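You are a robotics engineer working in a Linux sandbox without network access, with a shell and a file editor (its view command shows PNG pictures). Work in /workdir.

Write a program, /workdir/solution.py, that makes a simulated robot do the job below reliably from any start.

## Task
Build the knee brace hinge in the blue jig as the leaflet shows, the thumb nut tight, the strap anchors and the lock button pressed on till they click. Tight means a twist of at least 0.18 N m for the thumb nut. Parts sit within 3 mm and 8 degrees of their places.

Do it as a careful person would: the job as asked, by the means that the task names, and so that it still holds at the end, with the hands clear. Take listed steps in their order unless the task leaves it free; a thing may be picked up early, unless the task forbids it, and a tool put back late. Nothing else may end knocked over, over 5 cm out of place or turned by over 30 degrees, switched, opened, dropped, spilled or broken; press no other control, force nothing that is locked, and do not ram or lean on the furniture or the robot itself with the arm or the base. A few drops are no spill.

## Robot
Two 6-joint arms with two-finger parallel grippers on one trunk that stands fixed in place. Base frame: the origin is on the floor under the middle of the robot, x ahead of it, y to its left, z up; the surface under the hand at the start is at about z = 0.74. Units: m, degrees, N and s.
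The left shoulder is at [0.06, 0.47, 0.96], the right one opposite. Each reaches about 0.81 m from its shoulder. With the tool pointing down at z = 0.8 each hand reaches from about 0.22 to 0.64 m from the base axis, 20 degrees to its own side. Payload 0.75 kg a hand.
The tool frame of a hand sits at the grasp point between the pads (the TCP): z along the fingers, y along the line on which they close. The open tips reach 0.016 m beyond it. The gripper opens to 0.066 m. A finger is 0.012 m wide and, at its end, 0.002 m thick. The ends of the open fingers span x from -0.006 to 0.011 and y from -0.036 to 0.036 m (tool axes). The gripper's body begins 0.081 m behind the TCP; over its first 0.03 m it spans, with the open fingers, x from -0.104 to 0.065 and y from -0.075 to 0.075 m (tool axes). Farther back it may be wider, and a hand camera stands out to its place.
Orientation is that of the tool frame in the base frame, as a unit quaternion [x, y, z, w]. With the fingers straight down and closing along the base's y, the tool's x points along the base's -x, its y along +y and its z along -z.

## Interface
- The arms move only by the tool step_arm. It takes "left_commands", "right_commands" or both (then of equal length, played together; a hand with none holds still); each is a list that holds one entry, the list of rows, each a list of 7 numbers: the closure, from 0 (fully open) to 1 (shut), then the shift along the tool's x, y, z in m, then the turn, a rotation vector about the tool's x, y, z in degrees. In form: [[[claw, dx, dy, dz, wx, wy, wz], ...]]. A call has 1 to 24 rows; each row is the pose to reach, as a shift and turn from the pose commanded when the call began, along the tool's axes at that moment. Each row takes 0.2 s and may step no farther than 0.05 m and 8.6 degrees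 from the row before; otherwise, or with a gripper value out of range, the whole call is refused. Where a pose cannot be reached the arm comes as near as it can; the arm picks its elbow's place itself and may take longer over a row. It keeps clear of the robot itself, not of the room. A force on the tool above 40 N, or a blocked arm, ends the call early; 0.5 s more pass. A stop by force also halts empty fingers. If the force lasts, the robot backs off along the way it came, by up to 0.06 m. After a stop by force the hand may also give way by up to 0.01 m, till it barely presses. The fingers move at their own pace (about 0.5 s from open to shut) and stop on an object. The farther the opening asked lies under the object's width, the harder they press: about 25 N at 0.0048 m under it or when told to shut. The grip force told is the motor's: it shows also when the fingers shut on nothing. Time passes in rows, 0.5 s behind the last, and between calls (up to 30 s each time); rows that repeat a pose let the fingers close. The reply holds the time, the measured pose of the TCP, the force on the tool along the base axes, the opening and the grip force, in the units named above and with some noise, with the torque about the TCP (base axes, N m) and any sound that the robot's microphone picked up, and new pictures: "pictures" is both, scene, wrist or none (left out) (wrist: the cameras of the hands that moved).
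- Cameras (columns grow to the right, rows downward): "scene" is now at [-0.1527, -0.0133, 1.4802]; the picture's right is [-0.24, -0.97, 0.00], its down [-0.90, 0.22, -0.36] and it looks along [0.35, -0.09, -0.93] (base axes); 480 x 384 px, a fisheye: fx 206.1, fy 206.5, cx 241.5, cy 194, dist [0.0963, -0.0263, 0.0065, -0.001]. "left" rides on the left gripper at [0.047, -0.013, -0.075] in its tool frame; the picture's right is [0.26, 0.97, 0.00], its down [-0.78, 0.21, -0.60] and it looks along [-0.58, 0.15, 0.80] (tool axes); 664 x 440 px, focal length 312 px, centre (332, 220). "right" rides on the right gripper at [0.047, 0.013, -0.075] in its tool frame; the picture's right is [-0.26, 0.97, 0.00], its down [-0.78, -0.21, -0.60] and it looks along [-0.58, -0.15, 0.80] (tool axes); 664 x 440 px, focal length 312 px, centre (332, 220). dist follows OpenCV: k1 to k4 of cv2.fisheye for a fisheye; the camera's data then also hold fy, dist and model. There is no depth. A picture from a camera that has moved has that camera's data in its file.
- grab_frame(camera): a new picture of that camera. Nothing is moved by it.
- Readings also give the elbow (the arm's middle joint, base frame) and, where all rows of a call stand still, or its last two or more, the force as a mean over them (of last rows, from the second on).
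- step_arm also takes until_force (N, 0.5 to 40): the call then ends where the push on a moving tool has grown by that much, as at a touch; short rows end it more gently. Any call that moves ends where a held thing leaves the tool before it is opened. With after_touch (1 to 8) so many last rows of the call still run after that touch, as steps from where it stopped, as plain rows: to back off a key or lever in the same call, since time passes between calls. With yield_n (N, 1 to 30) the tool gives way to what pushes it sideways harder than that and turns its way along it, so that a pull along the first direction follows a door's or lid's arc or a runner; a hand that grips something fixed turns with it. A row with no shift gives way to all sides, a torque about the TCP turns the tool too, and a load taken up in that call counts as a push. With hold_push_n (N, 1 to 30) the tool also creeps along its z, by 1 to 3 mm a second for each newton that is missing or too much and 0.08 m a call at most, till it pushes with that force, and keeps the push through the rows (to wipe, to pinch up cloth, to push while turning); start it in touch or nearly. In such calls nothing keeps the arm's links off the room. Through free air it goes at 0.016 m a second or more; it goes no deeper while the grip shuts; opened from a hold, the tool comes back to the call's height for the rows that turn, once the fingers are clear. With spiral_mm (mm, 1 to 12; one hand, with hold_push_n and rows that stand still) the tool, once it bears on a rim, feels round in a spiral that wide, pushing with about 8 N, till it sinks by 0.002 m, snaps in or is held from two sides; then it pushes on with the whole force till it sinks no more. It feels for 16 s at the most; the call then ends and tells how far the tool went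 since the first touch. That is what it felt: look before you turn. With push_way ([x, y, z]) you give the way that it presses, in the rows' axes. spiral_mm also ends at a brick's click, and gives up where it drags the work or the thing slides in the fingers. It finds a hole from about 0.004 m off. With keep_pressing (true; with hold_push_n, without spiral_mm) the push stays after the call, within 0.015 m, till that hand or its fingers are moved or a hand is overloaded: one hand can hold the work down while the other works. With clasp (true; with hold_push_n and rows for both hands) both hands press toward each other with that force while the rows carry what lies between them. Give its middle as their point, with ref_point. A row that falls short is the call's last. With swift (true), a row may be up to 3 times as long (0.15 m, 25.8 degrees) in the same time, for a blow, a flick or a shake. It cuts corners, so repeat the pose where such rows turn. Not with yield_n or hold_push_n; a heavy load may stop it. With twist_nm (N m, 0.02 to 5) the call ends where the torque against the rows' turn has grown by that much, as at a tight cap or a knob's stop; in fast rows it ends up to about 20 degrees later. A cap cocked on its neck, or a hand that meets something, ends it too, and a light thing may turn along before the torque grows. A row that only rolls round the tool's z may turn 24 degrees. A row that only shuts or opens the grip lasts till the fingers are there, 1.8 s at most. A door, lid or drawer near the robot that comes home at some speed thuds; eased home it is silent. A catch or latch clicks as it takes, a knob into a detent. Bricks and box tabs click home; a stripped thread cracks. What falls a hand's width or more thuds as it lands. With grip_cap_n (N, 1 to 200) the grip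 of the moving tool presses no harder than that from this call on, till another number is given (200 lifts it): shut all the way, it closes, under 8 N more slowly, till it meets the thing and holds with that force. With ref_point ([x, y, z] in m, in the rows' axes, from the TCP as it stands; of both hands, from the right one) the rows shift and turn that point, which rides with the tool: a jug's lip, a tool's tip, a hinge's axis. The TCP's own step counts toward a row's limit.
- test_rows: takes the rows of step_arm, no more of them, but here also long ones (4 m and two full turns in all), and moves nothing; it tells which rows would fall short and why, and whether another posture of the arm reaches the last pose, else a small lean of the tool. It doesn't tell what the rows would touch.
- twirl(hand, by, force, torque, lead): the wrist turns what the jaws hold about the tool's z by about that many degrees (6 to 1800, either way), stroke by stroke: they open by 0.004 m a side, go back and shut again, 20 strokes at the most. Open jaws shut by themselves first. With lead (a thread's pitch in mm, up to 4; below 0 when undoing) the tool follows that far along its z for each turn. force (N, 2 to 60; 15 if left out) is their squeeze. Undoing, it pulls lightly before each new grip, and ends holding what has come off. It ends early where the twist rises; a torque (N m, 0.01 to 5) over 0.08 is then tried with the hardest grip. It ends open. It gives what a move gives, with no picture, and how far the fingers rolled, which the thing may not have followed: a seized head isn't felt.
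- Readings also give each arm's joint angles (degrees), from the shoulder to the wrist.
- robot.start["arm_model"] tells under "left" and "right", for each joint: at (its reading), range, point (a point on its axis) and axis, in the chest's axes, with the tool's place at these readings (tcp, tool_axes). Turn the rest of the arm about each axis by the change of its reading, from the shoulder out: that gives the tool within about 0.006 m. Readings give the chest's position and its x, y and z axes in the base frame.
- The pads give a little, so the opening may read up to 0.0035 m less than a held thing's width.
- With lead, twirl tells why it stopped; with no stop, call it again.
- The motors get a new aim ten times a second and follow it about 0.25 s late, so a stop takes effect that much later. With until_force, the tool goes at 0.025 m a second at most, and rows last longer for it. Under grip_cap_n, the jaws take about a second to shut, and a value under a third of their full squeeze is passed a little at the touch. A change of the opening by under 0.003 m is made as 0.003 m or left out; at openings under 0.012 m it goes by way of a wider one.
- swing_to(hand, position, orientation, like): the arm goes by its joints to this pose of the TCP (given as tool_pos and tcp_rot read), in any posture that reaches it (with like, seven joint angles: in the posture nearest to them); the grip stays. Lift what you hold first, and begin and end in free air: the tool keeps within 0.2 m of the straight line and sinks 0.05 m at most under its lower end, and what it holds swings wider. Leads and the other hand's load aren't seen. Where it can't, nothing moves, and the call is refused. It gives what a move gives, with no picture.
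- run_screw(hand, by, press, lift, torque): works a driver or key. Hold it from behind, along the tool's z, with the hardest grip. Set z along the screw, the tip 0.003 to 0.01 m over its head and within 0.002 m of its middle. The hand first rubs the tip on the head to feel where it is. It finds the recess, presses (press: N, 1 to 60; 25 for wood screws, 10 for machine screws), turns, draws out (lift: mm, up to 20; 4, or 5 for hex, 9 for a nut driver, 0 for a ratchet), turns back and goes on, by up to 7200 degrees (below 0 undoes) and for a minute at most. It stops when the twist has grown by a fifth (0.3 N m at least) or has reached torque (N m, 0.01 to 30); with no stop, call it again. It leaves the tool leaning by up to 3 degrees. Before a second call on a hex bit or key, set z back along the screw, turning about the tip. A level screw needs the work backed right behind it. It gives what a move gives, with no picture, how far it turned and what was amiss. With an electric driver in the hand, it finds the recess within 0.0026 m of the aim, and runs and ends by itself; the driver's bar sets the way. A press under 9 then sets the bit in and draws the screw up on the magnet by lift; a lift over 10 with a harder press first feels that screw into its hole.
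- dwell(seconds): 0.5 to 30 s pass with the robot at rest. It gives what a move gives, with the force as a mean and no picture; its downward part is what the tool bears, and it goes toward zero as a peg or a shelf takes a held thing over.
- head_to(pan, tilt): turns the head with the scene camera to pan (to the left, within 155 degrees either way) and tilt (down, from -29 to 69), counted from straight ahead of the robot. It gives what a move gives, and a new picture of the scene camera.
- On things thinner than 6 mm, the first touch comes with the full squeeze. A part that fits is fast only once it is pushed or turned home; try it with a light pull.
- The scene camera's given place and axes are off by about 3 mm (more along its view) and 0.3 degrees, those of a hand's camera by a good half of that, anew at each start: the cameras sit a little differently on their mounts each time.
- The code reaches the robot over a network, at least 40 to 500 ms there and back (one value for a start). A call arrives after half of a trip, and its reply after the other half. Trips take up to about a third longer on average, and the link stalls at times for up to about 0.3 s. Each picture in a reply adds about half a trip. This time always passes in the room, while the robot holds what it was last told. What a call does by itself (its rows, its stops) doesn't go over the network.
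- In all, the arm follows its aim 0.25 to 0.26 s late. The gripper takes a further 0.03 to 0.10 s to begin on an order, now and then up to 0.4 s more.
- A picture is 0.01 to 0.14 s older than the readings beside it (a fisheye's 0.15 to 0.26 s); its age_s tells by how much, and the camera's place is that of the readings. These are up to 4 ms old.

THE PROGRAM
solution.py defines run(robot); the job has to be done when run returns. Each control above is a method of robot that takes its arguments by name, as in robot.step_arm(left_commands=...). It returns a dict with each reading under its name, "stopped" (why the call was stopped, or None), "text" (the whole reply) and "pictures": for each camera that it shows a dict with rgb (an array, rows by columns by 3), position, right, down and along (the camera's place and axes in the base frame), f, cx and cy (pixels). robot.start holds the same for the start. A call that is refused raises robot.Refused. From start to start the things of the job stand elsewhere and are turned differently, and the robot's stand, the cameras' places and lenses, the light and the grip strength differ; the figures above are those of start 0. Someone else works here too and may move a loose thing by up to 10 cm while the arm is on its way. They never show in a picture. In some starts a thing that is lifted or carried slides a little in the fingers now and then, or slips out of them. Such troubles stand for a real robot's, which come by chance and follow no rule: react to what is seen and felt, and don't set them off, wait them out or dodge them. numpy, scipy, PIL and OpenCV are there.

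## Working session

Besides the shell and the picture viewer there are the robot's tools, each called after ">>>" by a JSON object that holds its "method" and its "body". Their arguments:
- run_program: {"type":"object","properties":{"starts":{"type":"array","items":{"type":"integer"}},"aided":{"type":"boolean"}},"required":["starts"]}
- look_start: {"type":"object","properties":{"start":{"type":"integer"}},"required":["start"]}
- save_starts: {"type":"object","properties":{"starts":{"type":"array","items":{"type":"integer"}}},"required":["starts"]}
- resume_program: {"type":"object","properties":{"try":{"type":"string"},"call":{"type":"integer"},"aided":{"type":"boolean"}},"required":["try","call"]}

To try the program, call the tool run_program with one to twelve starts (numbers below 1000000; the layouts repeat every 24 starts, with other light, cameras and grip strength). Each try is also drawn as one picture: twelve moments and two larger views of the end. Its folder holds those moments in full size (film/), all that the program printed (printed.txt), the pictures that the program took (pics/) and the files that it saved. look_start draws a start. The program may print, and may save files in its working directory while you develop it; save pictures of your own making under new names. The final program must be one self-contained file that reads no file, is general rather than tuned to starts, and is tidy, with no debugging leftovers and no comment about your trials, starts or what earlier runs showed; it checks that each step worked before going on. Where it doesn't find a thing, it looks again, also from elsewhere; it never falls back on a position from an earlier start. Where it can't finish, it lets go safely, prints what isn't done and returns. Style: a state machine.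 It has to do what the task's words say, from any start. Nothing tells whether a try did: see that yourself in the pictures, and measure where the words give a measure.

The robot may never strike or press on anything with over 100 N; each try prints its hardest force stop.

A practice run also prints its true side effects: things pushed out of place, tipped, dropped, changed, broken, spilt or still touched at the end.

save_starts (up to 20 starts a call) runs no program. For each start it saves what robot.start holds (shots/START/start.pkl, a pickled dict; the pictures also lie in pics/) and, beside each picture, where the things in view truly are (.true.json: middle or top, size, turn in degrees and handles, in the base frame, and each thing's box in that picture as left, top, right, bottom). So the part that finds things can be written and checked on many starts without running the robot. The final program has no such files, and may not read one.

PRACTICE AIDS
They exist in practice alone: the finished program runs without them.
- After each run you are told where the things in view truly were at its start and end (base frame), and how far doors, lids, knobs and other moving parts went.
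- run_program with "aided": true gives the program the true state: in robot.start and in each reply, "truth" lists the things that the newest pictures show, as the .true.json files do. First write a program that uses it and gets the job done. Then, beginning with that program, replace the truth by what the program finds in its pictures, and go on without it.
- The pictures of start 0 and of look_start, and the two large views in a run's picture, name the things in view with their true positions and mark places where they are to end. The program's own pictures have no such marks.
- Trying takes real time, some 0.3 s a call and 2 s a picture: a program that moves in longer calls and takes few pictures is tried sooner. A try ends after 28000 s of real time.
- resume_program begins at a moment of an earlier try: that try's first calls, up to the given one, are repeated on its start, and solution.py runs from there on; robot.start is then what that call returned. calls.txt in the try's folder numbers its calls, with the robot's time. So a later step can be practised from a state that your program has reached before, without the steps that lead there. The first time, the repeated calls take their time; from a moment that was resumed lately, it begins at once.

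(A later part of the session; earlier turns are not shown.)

```bash
cd /workdir && wc -l src/*.py && ls runs | tail -5
```

```text
  182 src/a_geometry.py
  130 src/b_models.py
  327 src/c_vision.py
   71 src/d_arm_model.py
  156 src/e_belief.py
  261 src/f_arm.py
  160 src/g_scene.py
  176 src/h_plan.py
  481 src/i_job.py
 1944 total
017_start3
018_start0
019_start3
020_start3
021_start3
```

```bash
cd /workdir && cat src/i_job.py
```

```text
# ---------------------------------------------------------------- the job

HELD = spread(2.5 * MM, 6 * DEG)
SEATED = spread(0.8 * MM, 2 * DEG, 2 * DEG, 3 * MM)
ON_TRAY = level(1.5 * MM, 2 * DEG)
SOFT_GRIP = {"pad": 7}
PRESS_FORCE, TIGHT_TWIST = 30, 0.25
RELAY_SPOTS = [pose([0, y * MM, 7.3 * MM]) for y in (20, 60)]
# Where to try a part that doesn't go in: mm along and across the hand's direction.
SEARCH = ((-0.6, 0), (-2.2, 0), (1.0, 0), (-0.6, 1.4), (-0.6, -1.4), (-3.6, 0), (2.5, 0), (-1.2, 0))
# Where the left hand looks for things (x, y, tilt of the hand, turn of the hand); the right one mirrors it.
VIEWS = ((0.47, 0.39, 0, 0), (0.58, 0.40, 5, 25), (0.69, 0.36, 15, 0), (0.77, 0.34, 22, -15), (0.58, 0.29, 5, -20),
         (0.45, 0.50, 0, 0), (0.72, 0.48, 18, 10), (0.68, 0.22, 20, 15), (0.42, 0.28, 0, 20))


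def viewpoint(hand, x, y, tilt, swivel=0, distance=0.3):
    """The pose from which the hand's camera sees a point of the table clear of the fingers."""
    rotation = leaning(heading_to(hand, (x, y)) + swivel * DEG, tilt * DEG)
    seen = camera_mount(hand)[:3, 3] + distance * np.array([-0.38, 0.08 * SIDE[hand], 0.92])
    return pose([x, y, TABLE_Z] - rotation @ seen, rotation)


def side_view(hand, x, y, tilt, swivel):
    return viewpoint(hand, x, y * SIDE[hand], tilt, swivel * SIDE[hand])


def views_of(point, distance):
    """Ways to look at a point from above, the nearer hand's first, as (hand, pose)."""
    reach = {hand: norm(point[:2] - shoulder(hand)[:2]) for hand in HANDS}
    return [(hand, viewpoint(hand, *point[:2], np.clip((reach[hand] + 0.3 - distance - 0.46) * 90, 0, 32), swivel, distance))
            for swivel in (0, 25 * SIDE[min(HANDS, key=reach.get)]) for hand in sorted(HANDS, key=reach.get) if reach[hand] < 0.82]


def resting_pose(hand):
    return pose([0.34, 0.43 * SIDE[hand], 0.94], leaning(-0.15 * SIDE[hand], 0))


def heading_of(tool):
    return np.arctan2(-tool[1, 0], -tool[0, 0])


def backed(tool, up, back=0.0):
    return shifted(tool, rot_z(heading_of(tool)) @ [-back, 0, up])


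class Job:
    """A state machine: each state is a method that returns the next one."""

    def __init__(self, robot):
        self.robot = robot
        self.scene = Scene(robot)
        self.arms = self.scene.arms
        self.placed = []
        self.part = self.plan = self.stroke = None
        self.origin = self.stopover = self.last_seen = None
        self.aside = np.zeros(3)
        self.tries = self.strokes = self.stops = self.upsets = 0
        self.struck = None

    @property
    def step(self):
        return STEPS[len(self.placed)]

    def run(self, state):
        while state:
            LOG("state", job=self, state=state)
            try:
                state = state()
            except Interrupted as interruption:
                self.struck, self.upsets = interruption.args[0], self.upsets + 1
                state = self.recover if self.upsets < 20 else self.report
            except self.robot.Refused:
                state = self.report if state == self.give_up else self.give_up

    # ------------------------------------------------------------ moving about

    def go(self, arm, goal):
        """Travel to goal over everything, with the other arm out of the way."""
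        other = self.arms[HANDS[1 - HANDS.index(arm.hand)]]
        way = np.linspace(arm.tool.world()[:2, 3], goal[:2, 3], 10)
        if np.linalg.norm(way - other.tool.world()[:2, 3], axis=1).min() < 0.38:
            self.rest(other)
        self.cross(arm, goal)

    def rest(self, arm):
        if norm(gap(arm.tool.world(), resting_pose(arm.hand))[:3]) > 0.05:
            self.cross(arm, resting_pose(arm.hand))

    def load(self, arm):
        """Points on the hand and on what it holds, in the tool's frame."""
        held = [thing for thing in self.scene.things if thing.parent is arm.tool]
        return np.vstack([hand_skin(arm.opening)[::3]] + [apply(thing.local, solid.corners) for thing in held for solid in thing.kind.solids])

    def cross(self, arm, goal):
        relief, load = Relief(self.scene.standing()), self.load(arm)
        arm.travel(goal, lambda tool: relief.rise(apply(tool, load), 15) + 0.014)

    def lift(self, arm, least):
        """Go straight up until the hand and its load are clear of all that stands near."""
        arm.rise(max(least, Relief(self.scene.standing()).rise(apply(arm.tool.world(), self.load(arm)), 8) + 0.008))

    def come_down(self, arm, goal, point, tolerance, look=lambda: True):
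        """Bring a point of the hand down to its place at the pose goal(), unless a last look on the way fails."""
        for attempt in range(5):
            ways = arm.hover(goal())
            LOG("hover", arm=arm, goal=goal(), point=point())
            if attempt in (0, 2) and not look():
                return False
            lack, within = ways @ arm.lacking(goal(), point()), tolerance * (1 + 0.2 * attempt)
            near = -within < lack.min() and lack.max() < 2.3 * SLANT * GLIDE + within
            if (near or attempt == 4) and arm.glide(goal(), point(), ways) < within:
                break
        return True

    def scan(self, hand, view, floor=0.0):
        arm = self.arms[hand]
        arm.open_on_the_way(FULL_OPENING)
        self.go(arm, view)
        self.scene.take_stock(arm, self.scene.photograph(arm), self.missing(), floor)

    # ------------------------------------------------------------ parts and their seats

    def loose(self, name):
        return [thing for thing in self.scene.things if thing.name == name and not thing.lost and thing not in self.placed]

    def missing(self):
        names = [step.name for step in STEPS[len(self.placed):]]
        return [name for name in sorted(set(names)) for _ in range(names.count(name) - len(self.loose(name)))]

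    def base(self):
        return self.scene.jig if self.step.on is None else self.placed[self.step.on]

    def guides(self):
        """The placed parts whose pins or holes the part of this step has to meet, and the top one on the post."""
        steps = [] if self.step.on is None else [self.step.on, *BAR_CUFFS.get(self.step.name, ())]
        on_post = [part for part, step in zip(self.placed, STEPS) if step.on == HUB == self.step.on]
        return [self.placed[k] for k in steps] + on_post[-1:]

    def stir(self):
        """Whatever is touched may shift within its play."""
        for part in self.placed[HUB:HUB + 1] + self.guides():
            part.loosen(level(0.4 * MM, 0.15 * DEG) * (1 if part.parent is self.scene.jig else 0.25))

    def seat(self):
        """Where the part of this step belongs, given how the parts under it lie."""
        step, jig = self.step, self.scene.jig.world()
        base = inverse(jig) @ self.base().world()
        x, y, _ = apply(base, [step.x * MM, step.y * MM, (step.z + step.gate) * MM - base[2, 3]])
        studs = np.array([apply(inverse(jig), self.placed[k].world()[:3, 3])[:2] - [x, y] for k in BAR_CUFFS.get(step.name, ())])
        if len(studs):
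            yaw = -np.mean(studs[:, 0] / studs[:, 1])
        elif step.name in ("button", "anchor"):
            yaw = yaw_of(inverse(jig) @ self.placed[THIGH_BAR if y > 0 else CALF_BAR].world())
        else:
            yaw = -y / 0.038 if step.name == "plate" else 0.0
        return jig @ pose([x, y, step.z * MM], rot_z(yaw))

    def target(self):
        """Where the part is going, turned the way in which it is to go in."""
        if self.stopover is not None:
            return self.stopover
        seat, period = self.seat(), self.part.kind.period * DEG
        turned = yaw_of(self.plan.seat) - yaw_of(seat)
        return seat @ yawed(round(turned / period) * period if period > 90 * DEG else turned)

    def over(self, height, back=0.0):
        """The hand's pose that holds the part so high over where it is going."""
        return backed(shifted(self.target(), self.aside) @ inverse(self.part.local), height, back)

    def look_at_held(self, *others):
        part, arm = self.part, self.plan.arm
        if part.name in SOFT_GRIP:
            part.kind = squeezed(KINDS[part.name], arm.opening)
        return self.scene.look(arm, *others, part)

    def held_point(self):
        return self.part.local[:3, 3]

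    def height(self):
        """How far the part is above its seat."""
        return (self.part.world() - self.seat())[2, 3]

    def sits(self):
        off, period = gap(self.part.world(), self.seat()), self.part.kind.period * DEG
        turned = abs(wrap(yaw_of(self.part.world()) - yaw_of(self.seat()), period)) if period > 90 * DEG else 0.0
        LOG(f"sits {self.part.name} {(off[:3] / MM).round(1)} tilt {tilt_of(self.part.world()) / DEG:.1f} turned {turned / DEG:.1f}")
        return norm(off[:2]) < 3 * MM and off[2] < 1.8 * MM and tilt_of(self.part.world()) < 3 * DEG and turned < 8 * DEG

    def lose(self):
        self.part.lost, self.last_seen = True, self.part.world()[:3, 3]

    # ------------------------------------------------------------ states: finding things

    def start(self):
        for hand, arm in self.arms.items():
            self.scene.calibrate(arm, arm.shot(self.robot.start["pictures"][hand]))
            arm.swing(resting_pose(hand))
        for pan, tilt in ((0, 50), (10, 40), (-10, 60)):
            picture = self.robot.head_to(pan=pan, tilt=tilt)["pictures"]["scene"]
            jig, tray = (find_board(picture, KINDS[name].solids[0], tint) for name, tint in (("jig", 1), ("tray", -1)))
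            if jig is not None and tray is not None:
                break
        else:
            return self.give_up
        rough = spread(6 * MM, 0.01 * DEG, 1.2 * DEG, 0.05 * MM)
        self.scene.jig, self.scene.tray = self.scene.add("jig", None, jig, rough, None), self.scene.add("tray", None, tray, rough, None)
        for name, *at in TRAY_PLACES:
            self.scene.add(name, self.scene.tray, pose(np.array(at) * MM), level(0.7 * MM, 0.3 * DEG), ON_TRAY)
        return self.survey

    def survey(self):
        """Each hand first finds its own errors by the jig and the tray, and then the loose parts on its side."""
        for hand in HANDS[::-1]:
            arm = self.arms[hand]
            for view in ((0.5, 0.14, 0, 0), (0.52, 0.18, 10, -20), (0.5, 0.1, 0, 20)):
                self.go(arm, side_view(hand, *view))
                if self.scene.photograph(arm).anchored:
                    break
            else:
                return self.give_up
            self.scan(hand, side_view(hand, *VIEWS[0]))
        for view, hand in itertools.product(VIEWS[1:5], HANDS[::-1]):
            if self.missing():
                self.scan(hand, side_view(hand, *view))
        LOG(f"missing {self.missing()}")
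        return self.choose

    def search(self):
        """Look for the part of this step: first about where it was last seen, then all over the table."""
        before = len(self.loose(self.step.name))
        near = [] if self.last_seen is None else views_of(self.last_seen, 0.28)
        for k, (hand, view) in enumerate(near + [(hand, side_view(hand, *view)) for view in VIEWS for hand in HANDS]):
            self.scan(hand, view, 13 * MM if k < len(near) else 0.0)
            if len(self.loose(self.step.name)) > before:
                self.last_seen = None
                return self.choose
        return self.give_up

    def choose(self):
        """Settle which part to take for this step, with which hand and by which grip."""
        if len(self.placed) == len(STEPS):
            return self.withdraw
        self.tries += 1
        if self.tries > 7:
            return self.give_up
        options = []
        for relay, part in itertools.product((False, True), self.loose(self.step.name)):
            if not (relay and options):
                task = (self.arms.values(), Relief(self.scene.standing(part)), part.kind, part.world(), self.seat(), self.step.fall * MM)
                plan = plan_relay(*task, [self.scene.tray.world() @ spot for spot in RELAY_SPOTS]) if relay else plan_move(*task)
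                options += [(plan, part, relay)] if plan else []
        if not options:
            return self.search
        self.plan, self.part, relay = min(options, key=lambda option: option[0].cost)
        self.stopover, self.aside = self.plan.seat if relay else None, np.zeros(3)
        self.part.local = inverse(self.part.outer()) @ self.plan.start
        LOG(f"plan {self.step.name} {self.plan.arm.hand} cost {self.plan.cost:.1f} tilt {180 - tilt_of(self.plan.hold) / DEG:.0f} drop {self.plan.drop / MM:.1f} relay {relay} skew {self.plan.skew / DEG:.0f}")
        return self.pick

    # ------------------------------------------------------------ states: moving a part

    def pick(self):
        part, plan, arm = self.part, self.plan, self.plan.arm

        def grasp(up=0.0, back=0.0):
            return backed(part.world() @ yawed(plan.skew) @ plan.hold, up, back)

        def in_place():
            part.lost = not self.scene.look(arm, part)[0]
            moved = gap(part.world(), plan.start)
            return not part.lost and norm(moved[:3]) < 0.01 and norm(moved[3:]) < 10 * DEG

        arm.open_on_the_way(plan.opening)
        self.go(arm, grasp(0.055, 0.035))
        if not (in_place() and self.come_down(arm, grasp, lambda: GRIP_POINT, 1.2 * MM, in_place)):
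            self.last_seen = part.world()[:3, 3]
            return self.search if part.lost else self.choose
        LOG("grasp", arm=arm, goal=grasp())
        arm.grip(0, grip_cap_n=SOFT_GRIP.get(part.name, 200))
        LOG(f"  opening {arm.opening / MM:.1f} of {plan.width / MM:.0f}")
        arm.held_width = plan.width - 6 * MM * (part.name in SOFT_GRIP)
        if not arm.holds() or arm.opening > plan.width + 2 * MM + abs(plan.skew) * 0.015:
            arm.grip(plan.opening)
            self.lift(arm, 0.03)
            part.loosen(part.play)
            return self.choose
        self.origin = part.world()
        part.local = part.local @ yawed(plan.skew)
        part.hand_over(arm.tool, HELD)
        part.loosen(np.diag(np.square([0.4 * MM, 1.5 * MM, 0.4 * MM, 0.7 * DEG, 0.7 * DEG, 0.7 * DEG])) + HELD * abs(plan.skew) * 3)
        across = lever(GRIP_POINT - inverse(plan.hold)[:3, 3])[1] / (0.3 * MM)
        self.scene.belief.absorb(arm.tool, part, Fit(inverse(plan.hold), np.outer(across, across), np.zeros(6), 1, 1))
        self.lift(arm, 0.03)
        return self.place if self.stopover is None else self.set_down

    def set_down(self):
        """Leave the part at the stopover, to be taken anew."""
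        part, plan, arm = self.part, self.plan, self.plan.arm
        self.aside = np.zeros(3)
        self.go(arm, self.over(0.03))
        self.look_at_held()
        self.come_down(arm, lambda: self.over(3 * MM), self.held_point, 1.5 * MM)
        arm.sink(self.over(0), self.held_point())
        arm.grip(plan.width + 2 * LET_GO)
        part.put(None, self.stopover, level(2 * MM, 3 * DEG), LOOSE)
        self.lift(arm, 0.03)
        return self.choose

    def place(self):
        """Bring the part over its seat and lower it in. Where it is held up, try a little to the side."""
        part, plan, arm, step = self.part, self.plan, self.plan.arm, self.step
        gate = step.gate * MM

        def look():
            return self.look_at_held(*self.guides())

        self.go(arm, self.over(gate + 0.025, 0.03))
        look()
        for aside in SEARCH:
            self.aside = rot_z(heading_of(arm.tool.world())) @ [*aside, 0] * MM
            self.come_down(arm, lambda: self.over(gate + 1.5 * MM), self.held_point, step.within * MM, look)
            for _ in range(3):
                arm.sink(self.over(plan.drop), self.held_point())
                part.loosen(0.1 * HELD)
                self.stir()
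                self.look_at_held()
                LOG(f"entered {aside}", arm=arm, goal=self.over(plan.drop), point=self.held_point())
                caught = step.on is None and tilt_of(part.world()) > 4 * DEG
                if self.height() < plan.drop + 2.5 * MM and not caught:
                    return self.release
                if self.height() > gate - 5 * MM or caught:
                    break
                self.scene.look(arm, *self.guides())
                arm.slide(self.over(min(self.height() + 6 * MM, gate - 3 * MM)), 0.004, free=False)
            arm.rise(gate + 8 * MM - self.height(), 0.006)
            part.loosen(0.1 * HELD)
        self.stopover = self.origin
        return self.set_down

    def release(self):
        part, plan, arm, base = self.part, self.plan, self.plan.arm, self.base()
        arm.grip(plan.width + 2 * LET_GO)
        play = 0.7 * MM if base is self.scene.jig else 0.35 * MM
        part.put(base, inverse(base.world()) @ self.target(), spread(play, 0.3 * DEG, 1.2 * DEG, 0.3 * MM), SEATED)
        self.stir()
        self.lift(arm, 0.02)
        arm.open_on_the_way(FULL_OPENING)
        return self.check

    def check(self):
        """See that the part sits in its seat; if it doesn't, it is taken anew."""
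        part, arm = self.part, self.plan.arm
        views = [(arm.hand, backed(arm.tool.world(), 0.015, 0.04))] + views_of(part.world()[:3, 3], 0.22)
        seen = False
        for hand, view in views:
            self.arms[hand].open_on_the_way(FULL_OPENING)
            self.go(self.arms[hand], view)
            if self.scene.look(self.arms[hand], part, *self.guides())[0]:
                if self.sits():
                    return self.reach_nut if part.name == "nut" else self.press if self.step.home else self.next_step
                seen = True
        if seen:
            return self.choose
        self.lose()
        return self.search

    def next_step(self):
        self.placed.append(self.part)
        self.tries = 0
        return self.choose

    # ------------------------------------------------------------ states: screwing and pressing home

    def stroke_start(self):
        return shifted(self.stroke.hold, self.part.world()[:3, 3])

    def reach_nut(self):
        nut = self.part
        self.stroke = plan_stroke(self.arms.values(), Relief(self.scene.standing(nut)), raised(self.seat(), -self.step.home * MM))
        arm = self.stroke.arm
        LOG(f"stroke {arm.hand} {self.stroke.angle / DEG:.0f}")
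        arm.open_on_the_way(NUT_OPENING)
        self.go(arm, backed(self.stroke_start(), 0.04, 0.02))
        self.scene.look(arm, nut)
        self.come_down(arm, self.stroke_start, lambda: GRIP_POINT, 2 * MM)
        return self.screw

    def screw(self):
        """One stroke. The nut is tight when it is down and two strokes in a row end on the twist."""
        nut, arm, angle = self.part, self.stroke.arm, self.stroke.angle
        centre, start, heading = nut.world()[:3, 3], self.stroke_start(), heading_of(arm.tool.world())
        down = self.height() < (2.2 - self.step.home) * MM
        arm.open_on_the_way(0)
        end = raised(swivelled(start, centre, -angle), -1.5 * MM)
        stopped = arm.swivel(end, centre, -angle, (4 if down else 7.6) * DEG, free=False, twist_nm=TIGHT_TWIST, grip_cap_n=200)
        turned, gripped = wrap(heading - heading_of(arm.tool.world())), arm.opening > 0.03
        LOG(f"turned {turned / DEG:.0f} stopped {stopped} twist {arm.twist(centre):.2f}", arm=arm, goal=end)
        self.strokes, self.stops = self.strokes + 1, self.stops + 1 if stopped and down and gripped else 0
        arm.open_on_the_way(NUT_OPENING)
        arm.swivel(start, centre, turned, 7.6 * DEG)
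        nut.local = nut.local @ yawed(-turned)
        nut.loosen(spread(0.1 * MM, 0.1 * DEG, 8 * DEG, 0.4 * MM))
        self.placed[HUB].loosen(level(0.4 * MM, 0))
        self.scene.look(arm, nut)
        LOG(f"stroke {self.strokes} height {self.height() / MM:.1f}", arm=arm, goal=self.stroke_start())
        if self.stops < 2 and self.strokes * angle < 24 * np.pi:
            return self.screw
        self.lift(arm, 0.03)
        for part in self.placed:
            part.loosen(level(0.4 * MM, 0.5 * DEG))
        return self.next_step if self.stops >= 2 else self.give_up

    def press(self):
        """Set the fingertips on the part and press until it clicks."""
        part = self.part
        press = plan_press(self.arms.values(), Relief(self.scene.standing(part)), part.world())
        arm, clicked = press.arm, False

        def touch():
            return raised(part.world() @ press.hold, 1 * MM)

        for _ in range(3):
            arm.open_on_the_way(FULL_OPENING)
            self.go(arm, backed(touch(), 0.03, 0.015))
            self.scene.look(arm, part)
            arm.open_on_the_way(PRESS_OPENING)
            self.come_down(arm, touch, lambda: TIP_CORNER, 1.5 * MM)
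            arm.sink(raised(touch(), -1.5 * MM), TIP_CORNER)
            arm.creep(28 * MM, PRESS_FORCE, arm.giving_way())
            LOG(f"pressed {arm.hand} {180 - tilt_of(press.hold) / DEG:.0f}", arm=arm, goal=touch(), point=TIP_CORNER)
            clicked = arm.heard("click")
            arm.rise(0.025)
            part.loosen(spread(0.3 * MM, 0.3 * DEG, 1 * DEG, 1.5 * MM))
            self.scene.look(arm, part)
            LOG(f"clicked {clicked} height {self.height() / MM:.1f}")
            if clicked or self.height() < (0.6 - self.step.home) * MM:
                return self.next_step
        return self.give_up

    # ------------------------------------------------------------ states: trouble, and the end

    def recover(self):
        """After a stop or a slip: get the hand clear, and go on with what it still holds."""
        part, arm = self.part, self.struck
        carried = part is not None and part.parent is arm.tool
        arm.send([arm.command] * 2) if carried and arm.holds() else arm.grip(min(FULL_OPENING, max(arm.opening + 2 * LET_GO, 0.02)))
        if carried and arm.held_width:
            part.loosen(HELD)
            self.lift(arm, 0.02)
            return self.place if self.stopover is None else self.set_down
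        if carried:
            self.lose()
            part.put(None, self.origin, level(2 * MM, 3 * DEG), LOOSE)
            part.lost = True
        self.lift(arm, 0.03)
        if part is None:
            return self.survey
        return self.search if carried else self.check if part.parent is self.base() else self.choose

    def give_up(self):
        """Let go safely: what is held goes back to where it was taken from."""
        if self.part is not None and isinstance(self.part.parent, Tool):
            self.stopover = self.origin
            self.set_down()
        return self.withdraw

    def withdraw(self):
        for arm in self.arms.values():
            self.rest(arm)
        return self.report

    def report(self):
        left = [step.name for step in STEPS[len(self.placed):]]
        print("Not done: " + ", ".join(left) if left else "The hinge is built.")


def run(robot):
    job = Job(robot)
    job.run(job.start)
```

```bash
cd /workdir && cat src/f_arm.py
```

```text
# ---------------------------------------------------------------- moving soft arms

# The last stretch down to a goal: its height, and how much it slants.
GLIDE, SLANT = 9.6 * MM, 0.17


class Interrupted(Exception):
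    """A move was stopped, or what the hand held has left the fingers."""


class Slack:
    """Learns how far from its command each joint comes to rest: sag under weight, and friction against its way."""

    # Per joint, in degrees: sag, sag per N m more than the usual load, friction, friction per N m more.
    USUAL = np.array([[0, 0, 0.22, 0], [1.4, 0.15, 0.78, 0.07], [0.5, 0.15, 0.46, 0.05],
                      [0, 1.1, 0.14, 0], [0.07, 0.4, 0.1, 0], [0, 0, 0.27, 0]]) * DEG
    DOUBT = np.array([[0.03, 0, 0.06, 0], [0.15, 0.04, 0.1, 0.02], [0.2, 0.2, 0.1, 0.08],
                      [0.08, 0.6, 0.05, 0], [0.1, 0.5, 0.06, 0.1], [0.08, 0, 0.08, 0]]) * DEG
    LOAD = np.array([0, 8.5, 3.8, 0, 0, 0])

    def __init__(self, hand):
        self.hand = hand
        self.values = np.r_[self.USUAL.ravel(), np.zeros(6)]
        self.cov = np.diag(np.r_[self.DOUBT.ravel() ** 2, np.diag(spread(0.5 * MM, 0.1 * DEG))])

    def terms(self, q, way):
        load = weight_torques(self.hand, q) - self.LOAD
        return (np.eye(6)[:, :, None] * np.c_[np.ones(6), load, -way, -way * load]).reshape(6, 24)

    def command(self, q, way):
        """The pose to command so that the joints, each going its way (1, -1, or 0 for staying), rest at q."""
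        return nudge(forward(self.hand, q - self.terms(q, way) @ self.values[:24])[0], -self.values[24:])

    def doubt_command(self, cov):
        self.cov[24:, 24:] += cov

    def learn(self, command, q, way, moved):
        slopes = forward(self.hand, q)[1]
        rows = np.c_[slopes @ self.terms(q, way), np.eye(6)]
        unexplained = np.where(moved, 0.04 * DEG, 1.0 * DEG)
        noise = spread(0.7 * MM, 0.12 * DEG) + slopes * unexplained ** 2 @ slopes.T
        self.doubt_command(spread(0.06 * MM, 0.01 * DEG))
        miss = gap(self.command(q, way), command)
        doubt = rows @ self.cov @ rows.T + noise
        if miss @ np.linalg.solve(doubt, miss) < 60:
            gain = self.cov @ rows.T @ np.linalg.inv(doubt)
            self.values = self.values + gain @ miss
            self.cov = self.cov - gain @ rows @ self.cov


class Arm:
    WORTH_MOVING = np.array([0.02, 0.04, 0.08, 0.12, 0.1, 0.25]) * DEG
    SOFTNESS = np.array([0.3, 0.15, 0.15, 1.1, 0.4, 1.1])

    def __init__(self, robot, belief, hand):
        self.robot, self.hand = robot, hand
        self.tool = Tool(belief, hand, self.joints_in(robot.start))
        self.camera = Frame(belief, self.tool, camera_mount(hand), spread(1.2 * MM, 0.15 * DEG))
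        self.slack = Slack(hand)
        self.command = None
        self.closure = 0.0
        self.held_width = 0.0
        self.opening = robot.start[hand + "_opening"]
        self.reply = robot.start
        self.whites = []

    def joints_in(self, reply):
        tool = pose(reply[self.hand + "_tool_pos"], Rotation.from_quat(reply[self.hand + "_tcp_rot"]).as_matrix())
        return joints_for(self.hand, tool, np.delete(reply[self.hand + "_joint angles"], 2) * DEG + JOINT_ZERO)

    def read(self, reply):
        self.reply = reply
        self.opening = max(0.0, reply[self.hand + "_opening"])
        self.tool.follow(self.joints_in(reply))

    def shot(self, picture=None):
        picture = picture or self.robot.grab_frame(camera=self.hand)["pictures"][self.hand]
        self.whites.append(table_white(picture["rgb"]))
        usual = np.median(self.whites, 0)
        return Shot(picture, usual * np.clip(self.whites[-1].mean() / usual.mean(), 0.9, 1.1))

    def fingers(self):
        return [(FINGERS[side], pose([0, side * self.opening / 2, 0])) for side in (1, -1)]

    def swing(self, tool):
        """Go by the joints through free air, which also makes the commanded pose known."""
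        q = self.tool.joints(tool)
        self.command = self.slack.command(q, np.sign(q - self.tool.q))
        self.read(self.robot.swing_to(hand=self.hand, position=self.command[:3, 3].tolist(),
                                      orientation=Rotation.from_matrix(self.command[:3, :3]).as_quat().tolist()))

    def holds(self):
        return self.opening > self.held_width - 5.5 * MM

    def heard(self, sound):
        return sound in self.reply["text"].lower()

    def send(self, commands, **options):
        """Command these poses row by row. Tells whether a stop on twist, if asked for, ended that early."""
        rows, before = [], self.command
        for command in commands:
            step = gap(command, before)
            count = int(max(norm(step[:3]) / 0.045, norm(step[3:]) / (8.4 * DEG))) + 1
            rows += [nudge(before, step * (k + 1) / count) for k in range(count)]
            before = command
        for first in range(0, len(rows), 24):
            steps = [both_halves(self.command[:3, :3].T) @ gap(command, self.command) for command in rows[first:first + 24]]
            table = [[self.closure, *step[:3].round(4).tolist(), *(step[3:] / DEG).round(2).tolist()] for step in steps]
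            reply = self.robot.step_arm(**{self.hand + "_commands": [table]}, **options)
            self.command = self.command @ pose(table[-1][1:4], turn(np.multiply(table[-1][4:], DEG)))
            self.read(reply)
            if reply["stopped"]:
                self.command = forward(self.hand, self.tool.q)[0]
                self.slack.doubt_command(spread(3 * MM, 0.5 * DEG))
                if "twist_nm" in options:
                    return True
            if reply["stopped"] or not self.holds():
                raise Interrupted(self)
        return False

    def follow(self, path, free=True, fingers_first=False, **options):
        """Pass through these joint angles, a row each, taking up each joint's friction before it is to move."""
        start = self.tool.q
        way, turned, commands = np.zeros(6), start.copy(), [self.command] * fingers_first
        path = [start, *path, path[-1]]
        for k, q in enumerate(path):
            ahead = path[min(k + 2, len(path) - 1)] - turned
            way = np.where(np.abs(ahead) > self.WORTH_MOVING, np.sign(ahead), way)
            turned = np.where(way * (q - turned) > 0, q, turned)
            commands.append(self.slack.command(turned, way))
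        stopped = self.send(commands, **options)
        if free and not stopped:
            moved = (way != 0) & (np.abs(path[-1] - path[max(0, len(path) - 6)]) > 2 * self.WORTH_MOVING)
            self.slack.learn(self.command, self.tool.q, way, moved)
        return stopped

    def line(self, *legs):
        """Joint angles along straight ways, each given as (goal, length of a row), easing in and out."""
        start, q, path = self.tool.world(), self.tool.q, []
        for goal, pace in legs:
            step = gap(goal, start)
            for share in eased(max(norm(step[:3]), 0.2 * norm(step[3:])) / pace):
                q = self.tool.joints(nudge(start, step * share), q)
                path.append(q)
            start = goal
        return path

    def slide(self, goal, pace=0.012, free=True):
        self.follow(self.line((goal, pace)), free)

    def swivel(self, goal, centre, angle, pace, **options):
        """Let the fingers move, then swivel the hand by angle about the upright through centre so as to end at goal."""
        start, q, path = gap(self.tool.world(), swivelled(goal, centre, -angle)), self.tool.q, []
        for share in np.linspace(0, 1, int(abs(angle) / pace) + 2)[1:]:
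            q = self.tool.joints(nudge(swivelled(goal, centre, (share - 1) * angle), start * (1 - share)), q)
            path.append(q)
        return self.follow(path, fingers_first=True, **options)

    def twist(self, centre):
        """The torque on the hand about the upright through centre."""
        arm = self.tool.world()[:3, 3] - centre
        return self.reply[self.hand + "_ft_torque"][2] + np.cross(arm, self.reply[self.hand + "_force"])[2]

    def inlet(self, goal):
        """Two level ways along which the hand can close in on goal while it sinks, with no joint having to turn back."""
        q = self.tool.joints(goal, self.tool.q)
        slopes = forward(self.hand, q)[1]
        rates, levers = np.linalg.pinv(slopes, 0.003)[:, :3], np.linalg.norm(slopes[:3], axis=0)

        def turning_back(ways):
            moves = (DOWN + SLANT * np.array([[1, 1], [0, 0], [2, 0], [0, 2], [2, 2]]) @ ways) @ rates.T * GLIDE
            return (np.clip(-np.sign(moves[0]) * moves, 0, 2 * Slack.USUAL[:, 2]) @ levers).sum()

        return min((rot_z(-SIDE[self.hand] * q[0]).T[:2] * np.array(signs)[:, None] for signs in SIGNS), key=turning_back)

    def hover(self, goal):
        """Come to rest on the slanting way down to goal, with every joint's friction taken up. Gives the inlet."""
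        ways = self.inlet(goal)
        back = -(DOWN + SLANT * ways.sum(0)) * GLIDE
        self.follow(self.line((shifted(goal, 2.2 * back), 0.013), (shifted(goal, back), 0.005)))
        return ways

    def lacking(self, goal, point):
        return apply(goal, point) - apply(self.tool.world(), point)

    def glide(self, goal, point, ways):
        """From a hover, creep until a point of the hand is at its place at goal. Tells how far beside it that ends."""
        for _ in range(5):
            lack = self.lacking(goal, point)
            if lack[2] > -0.9 * MM:
                break
            down = min(-lack[2], 5 * MM)
            level = np.clip(ways @ lack * (0.95 * down / -lack[2]) ** 0.7 * 0.85, 0, 2.5 * SLANT * down) @ ways
            self.creep(down, way=level + DOWN * creep_length(creep_rows(down)))
            LOG("glide", arm=self, goal=goal, point=point)
        return norm(self.lacking(goal, point)[:2])

    def sink(self, goal, point):
        """Lower a point of the hand gently to its height at goal, or until it is held up."""
        stalls = 0
        while -self.lacking(goal, point)[2] > 1 * MM and stalls < 2:
            before = -self.lacking(goal, point)[2]
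            self.creep(before)
            LOG(f"sink {before / MM:.1f}", arm=self, goal=goal, point=point)
            stalls += -self.lacking(goal, point)[2] > 0.7 * before

    def travel(self, goal, rise):
        """Go by the joints. rise tells for a pose on the way how much higher the hand has to pass."""
        start = self.tool.q
        end = self.tool.joints(goal, start * [1, 1, 1, 0.5, 1, 0.5])
        rows = max(norm(goal[:3, 3] - self.tool.world()[:3, 3]) / 0.026, np.abs(end - start).max() / (5 * DEG))
        path = np.array([start + share * (end - start) for share in [0, *eased(rows)]])
        models = [self.tool.model(q) for q in path]
        rises = np.array([max(0.0, rise(tool)) for tool, _ in models])
        order = np.arange(len(path))
        rises = (rises - 0.012 * np.abs(order - order[:, None])).max(1)
        lifts = np.outer(rises / [slopes[2, 1] for _, slopes in models], [0, 1, 0, 0, 0, 0])
        up, down = (np.linspace(0, 1, int(rises[k] / 0.012 + 0.7), endpoint=False)[:, None] * lifts[k] for k in (0, -1))
        self.follow([*(start + up), *(path + lifts), *(end + down[::-1]), end])

    def rise(self, height, pace=0.012):
        self.slide(raised(self.tool.world(), height), pace, free=False)

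    def creep(self, distance, force=3, way=DOWN):
        """Push along a way for about that far. Unlike a move to a pose, this adds no scatter."""
        rows = creep_rows(distance)
        before, way = forward(self.hand, self.tool.q)[0], np.divide(way, norm(way))
        self.send([self.command] * rows, hold_push_n=force, push_way=(way @ self.command[:3, :3]).round(3).tolist())
        gone, free = gap(forward(self.hand, self.tool.q)[0], before)[:3] @ way, creep_length(rows)
        self.command = shifted(self.command, way * min(free, gone + (1.6 + force / 2.2) * MM))
        doubt = np.r_[way, 0, 0, 0] * (0.3 * MM + 0.6 * np.clip(free - gone, 0, force * MM))
        self.slack.doubt_command(np.outer(doubt, doubt))

    def giving_way(self):
        """The way in which to push so that the soft joints press straight down."""
        slopes = forward(self.hand, self.tool.q)[1][:3]
        return slopes * self.SOFTNESS @ slopes.T @ DOWN

    def open_on_the_way(self, opening):
        self.closure = float(np.clip(1 - opening / FULL_OPENING, 0, 1))
        self.held_width = 0.0

    def grip(self, opening, **options):
        self.open_on_the_way(opening)
        self.send([self.command] * 2, **options)


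def creep_rows(distance):
    return int(np.clip(distance / (3.2 * MM) + 0.85, 1, 24))


def creep_length(rows):
    """How far a push of so many rows goes through free air."""
    return max(1.6, 3.2 * rows - 1.8) * MM


def eased(rows):
    shares = np.linspace(0, 1, int(rows) + 2)[1:]
    return shares ** 2 * (3 - 2 * shares)
```

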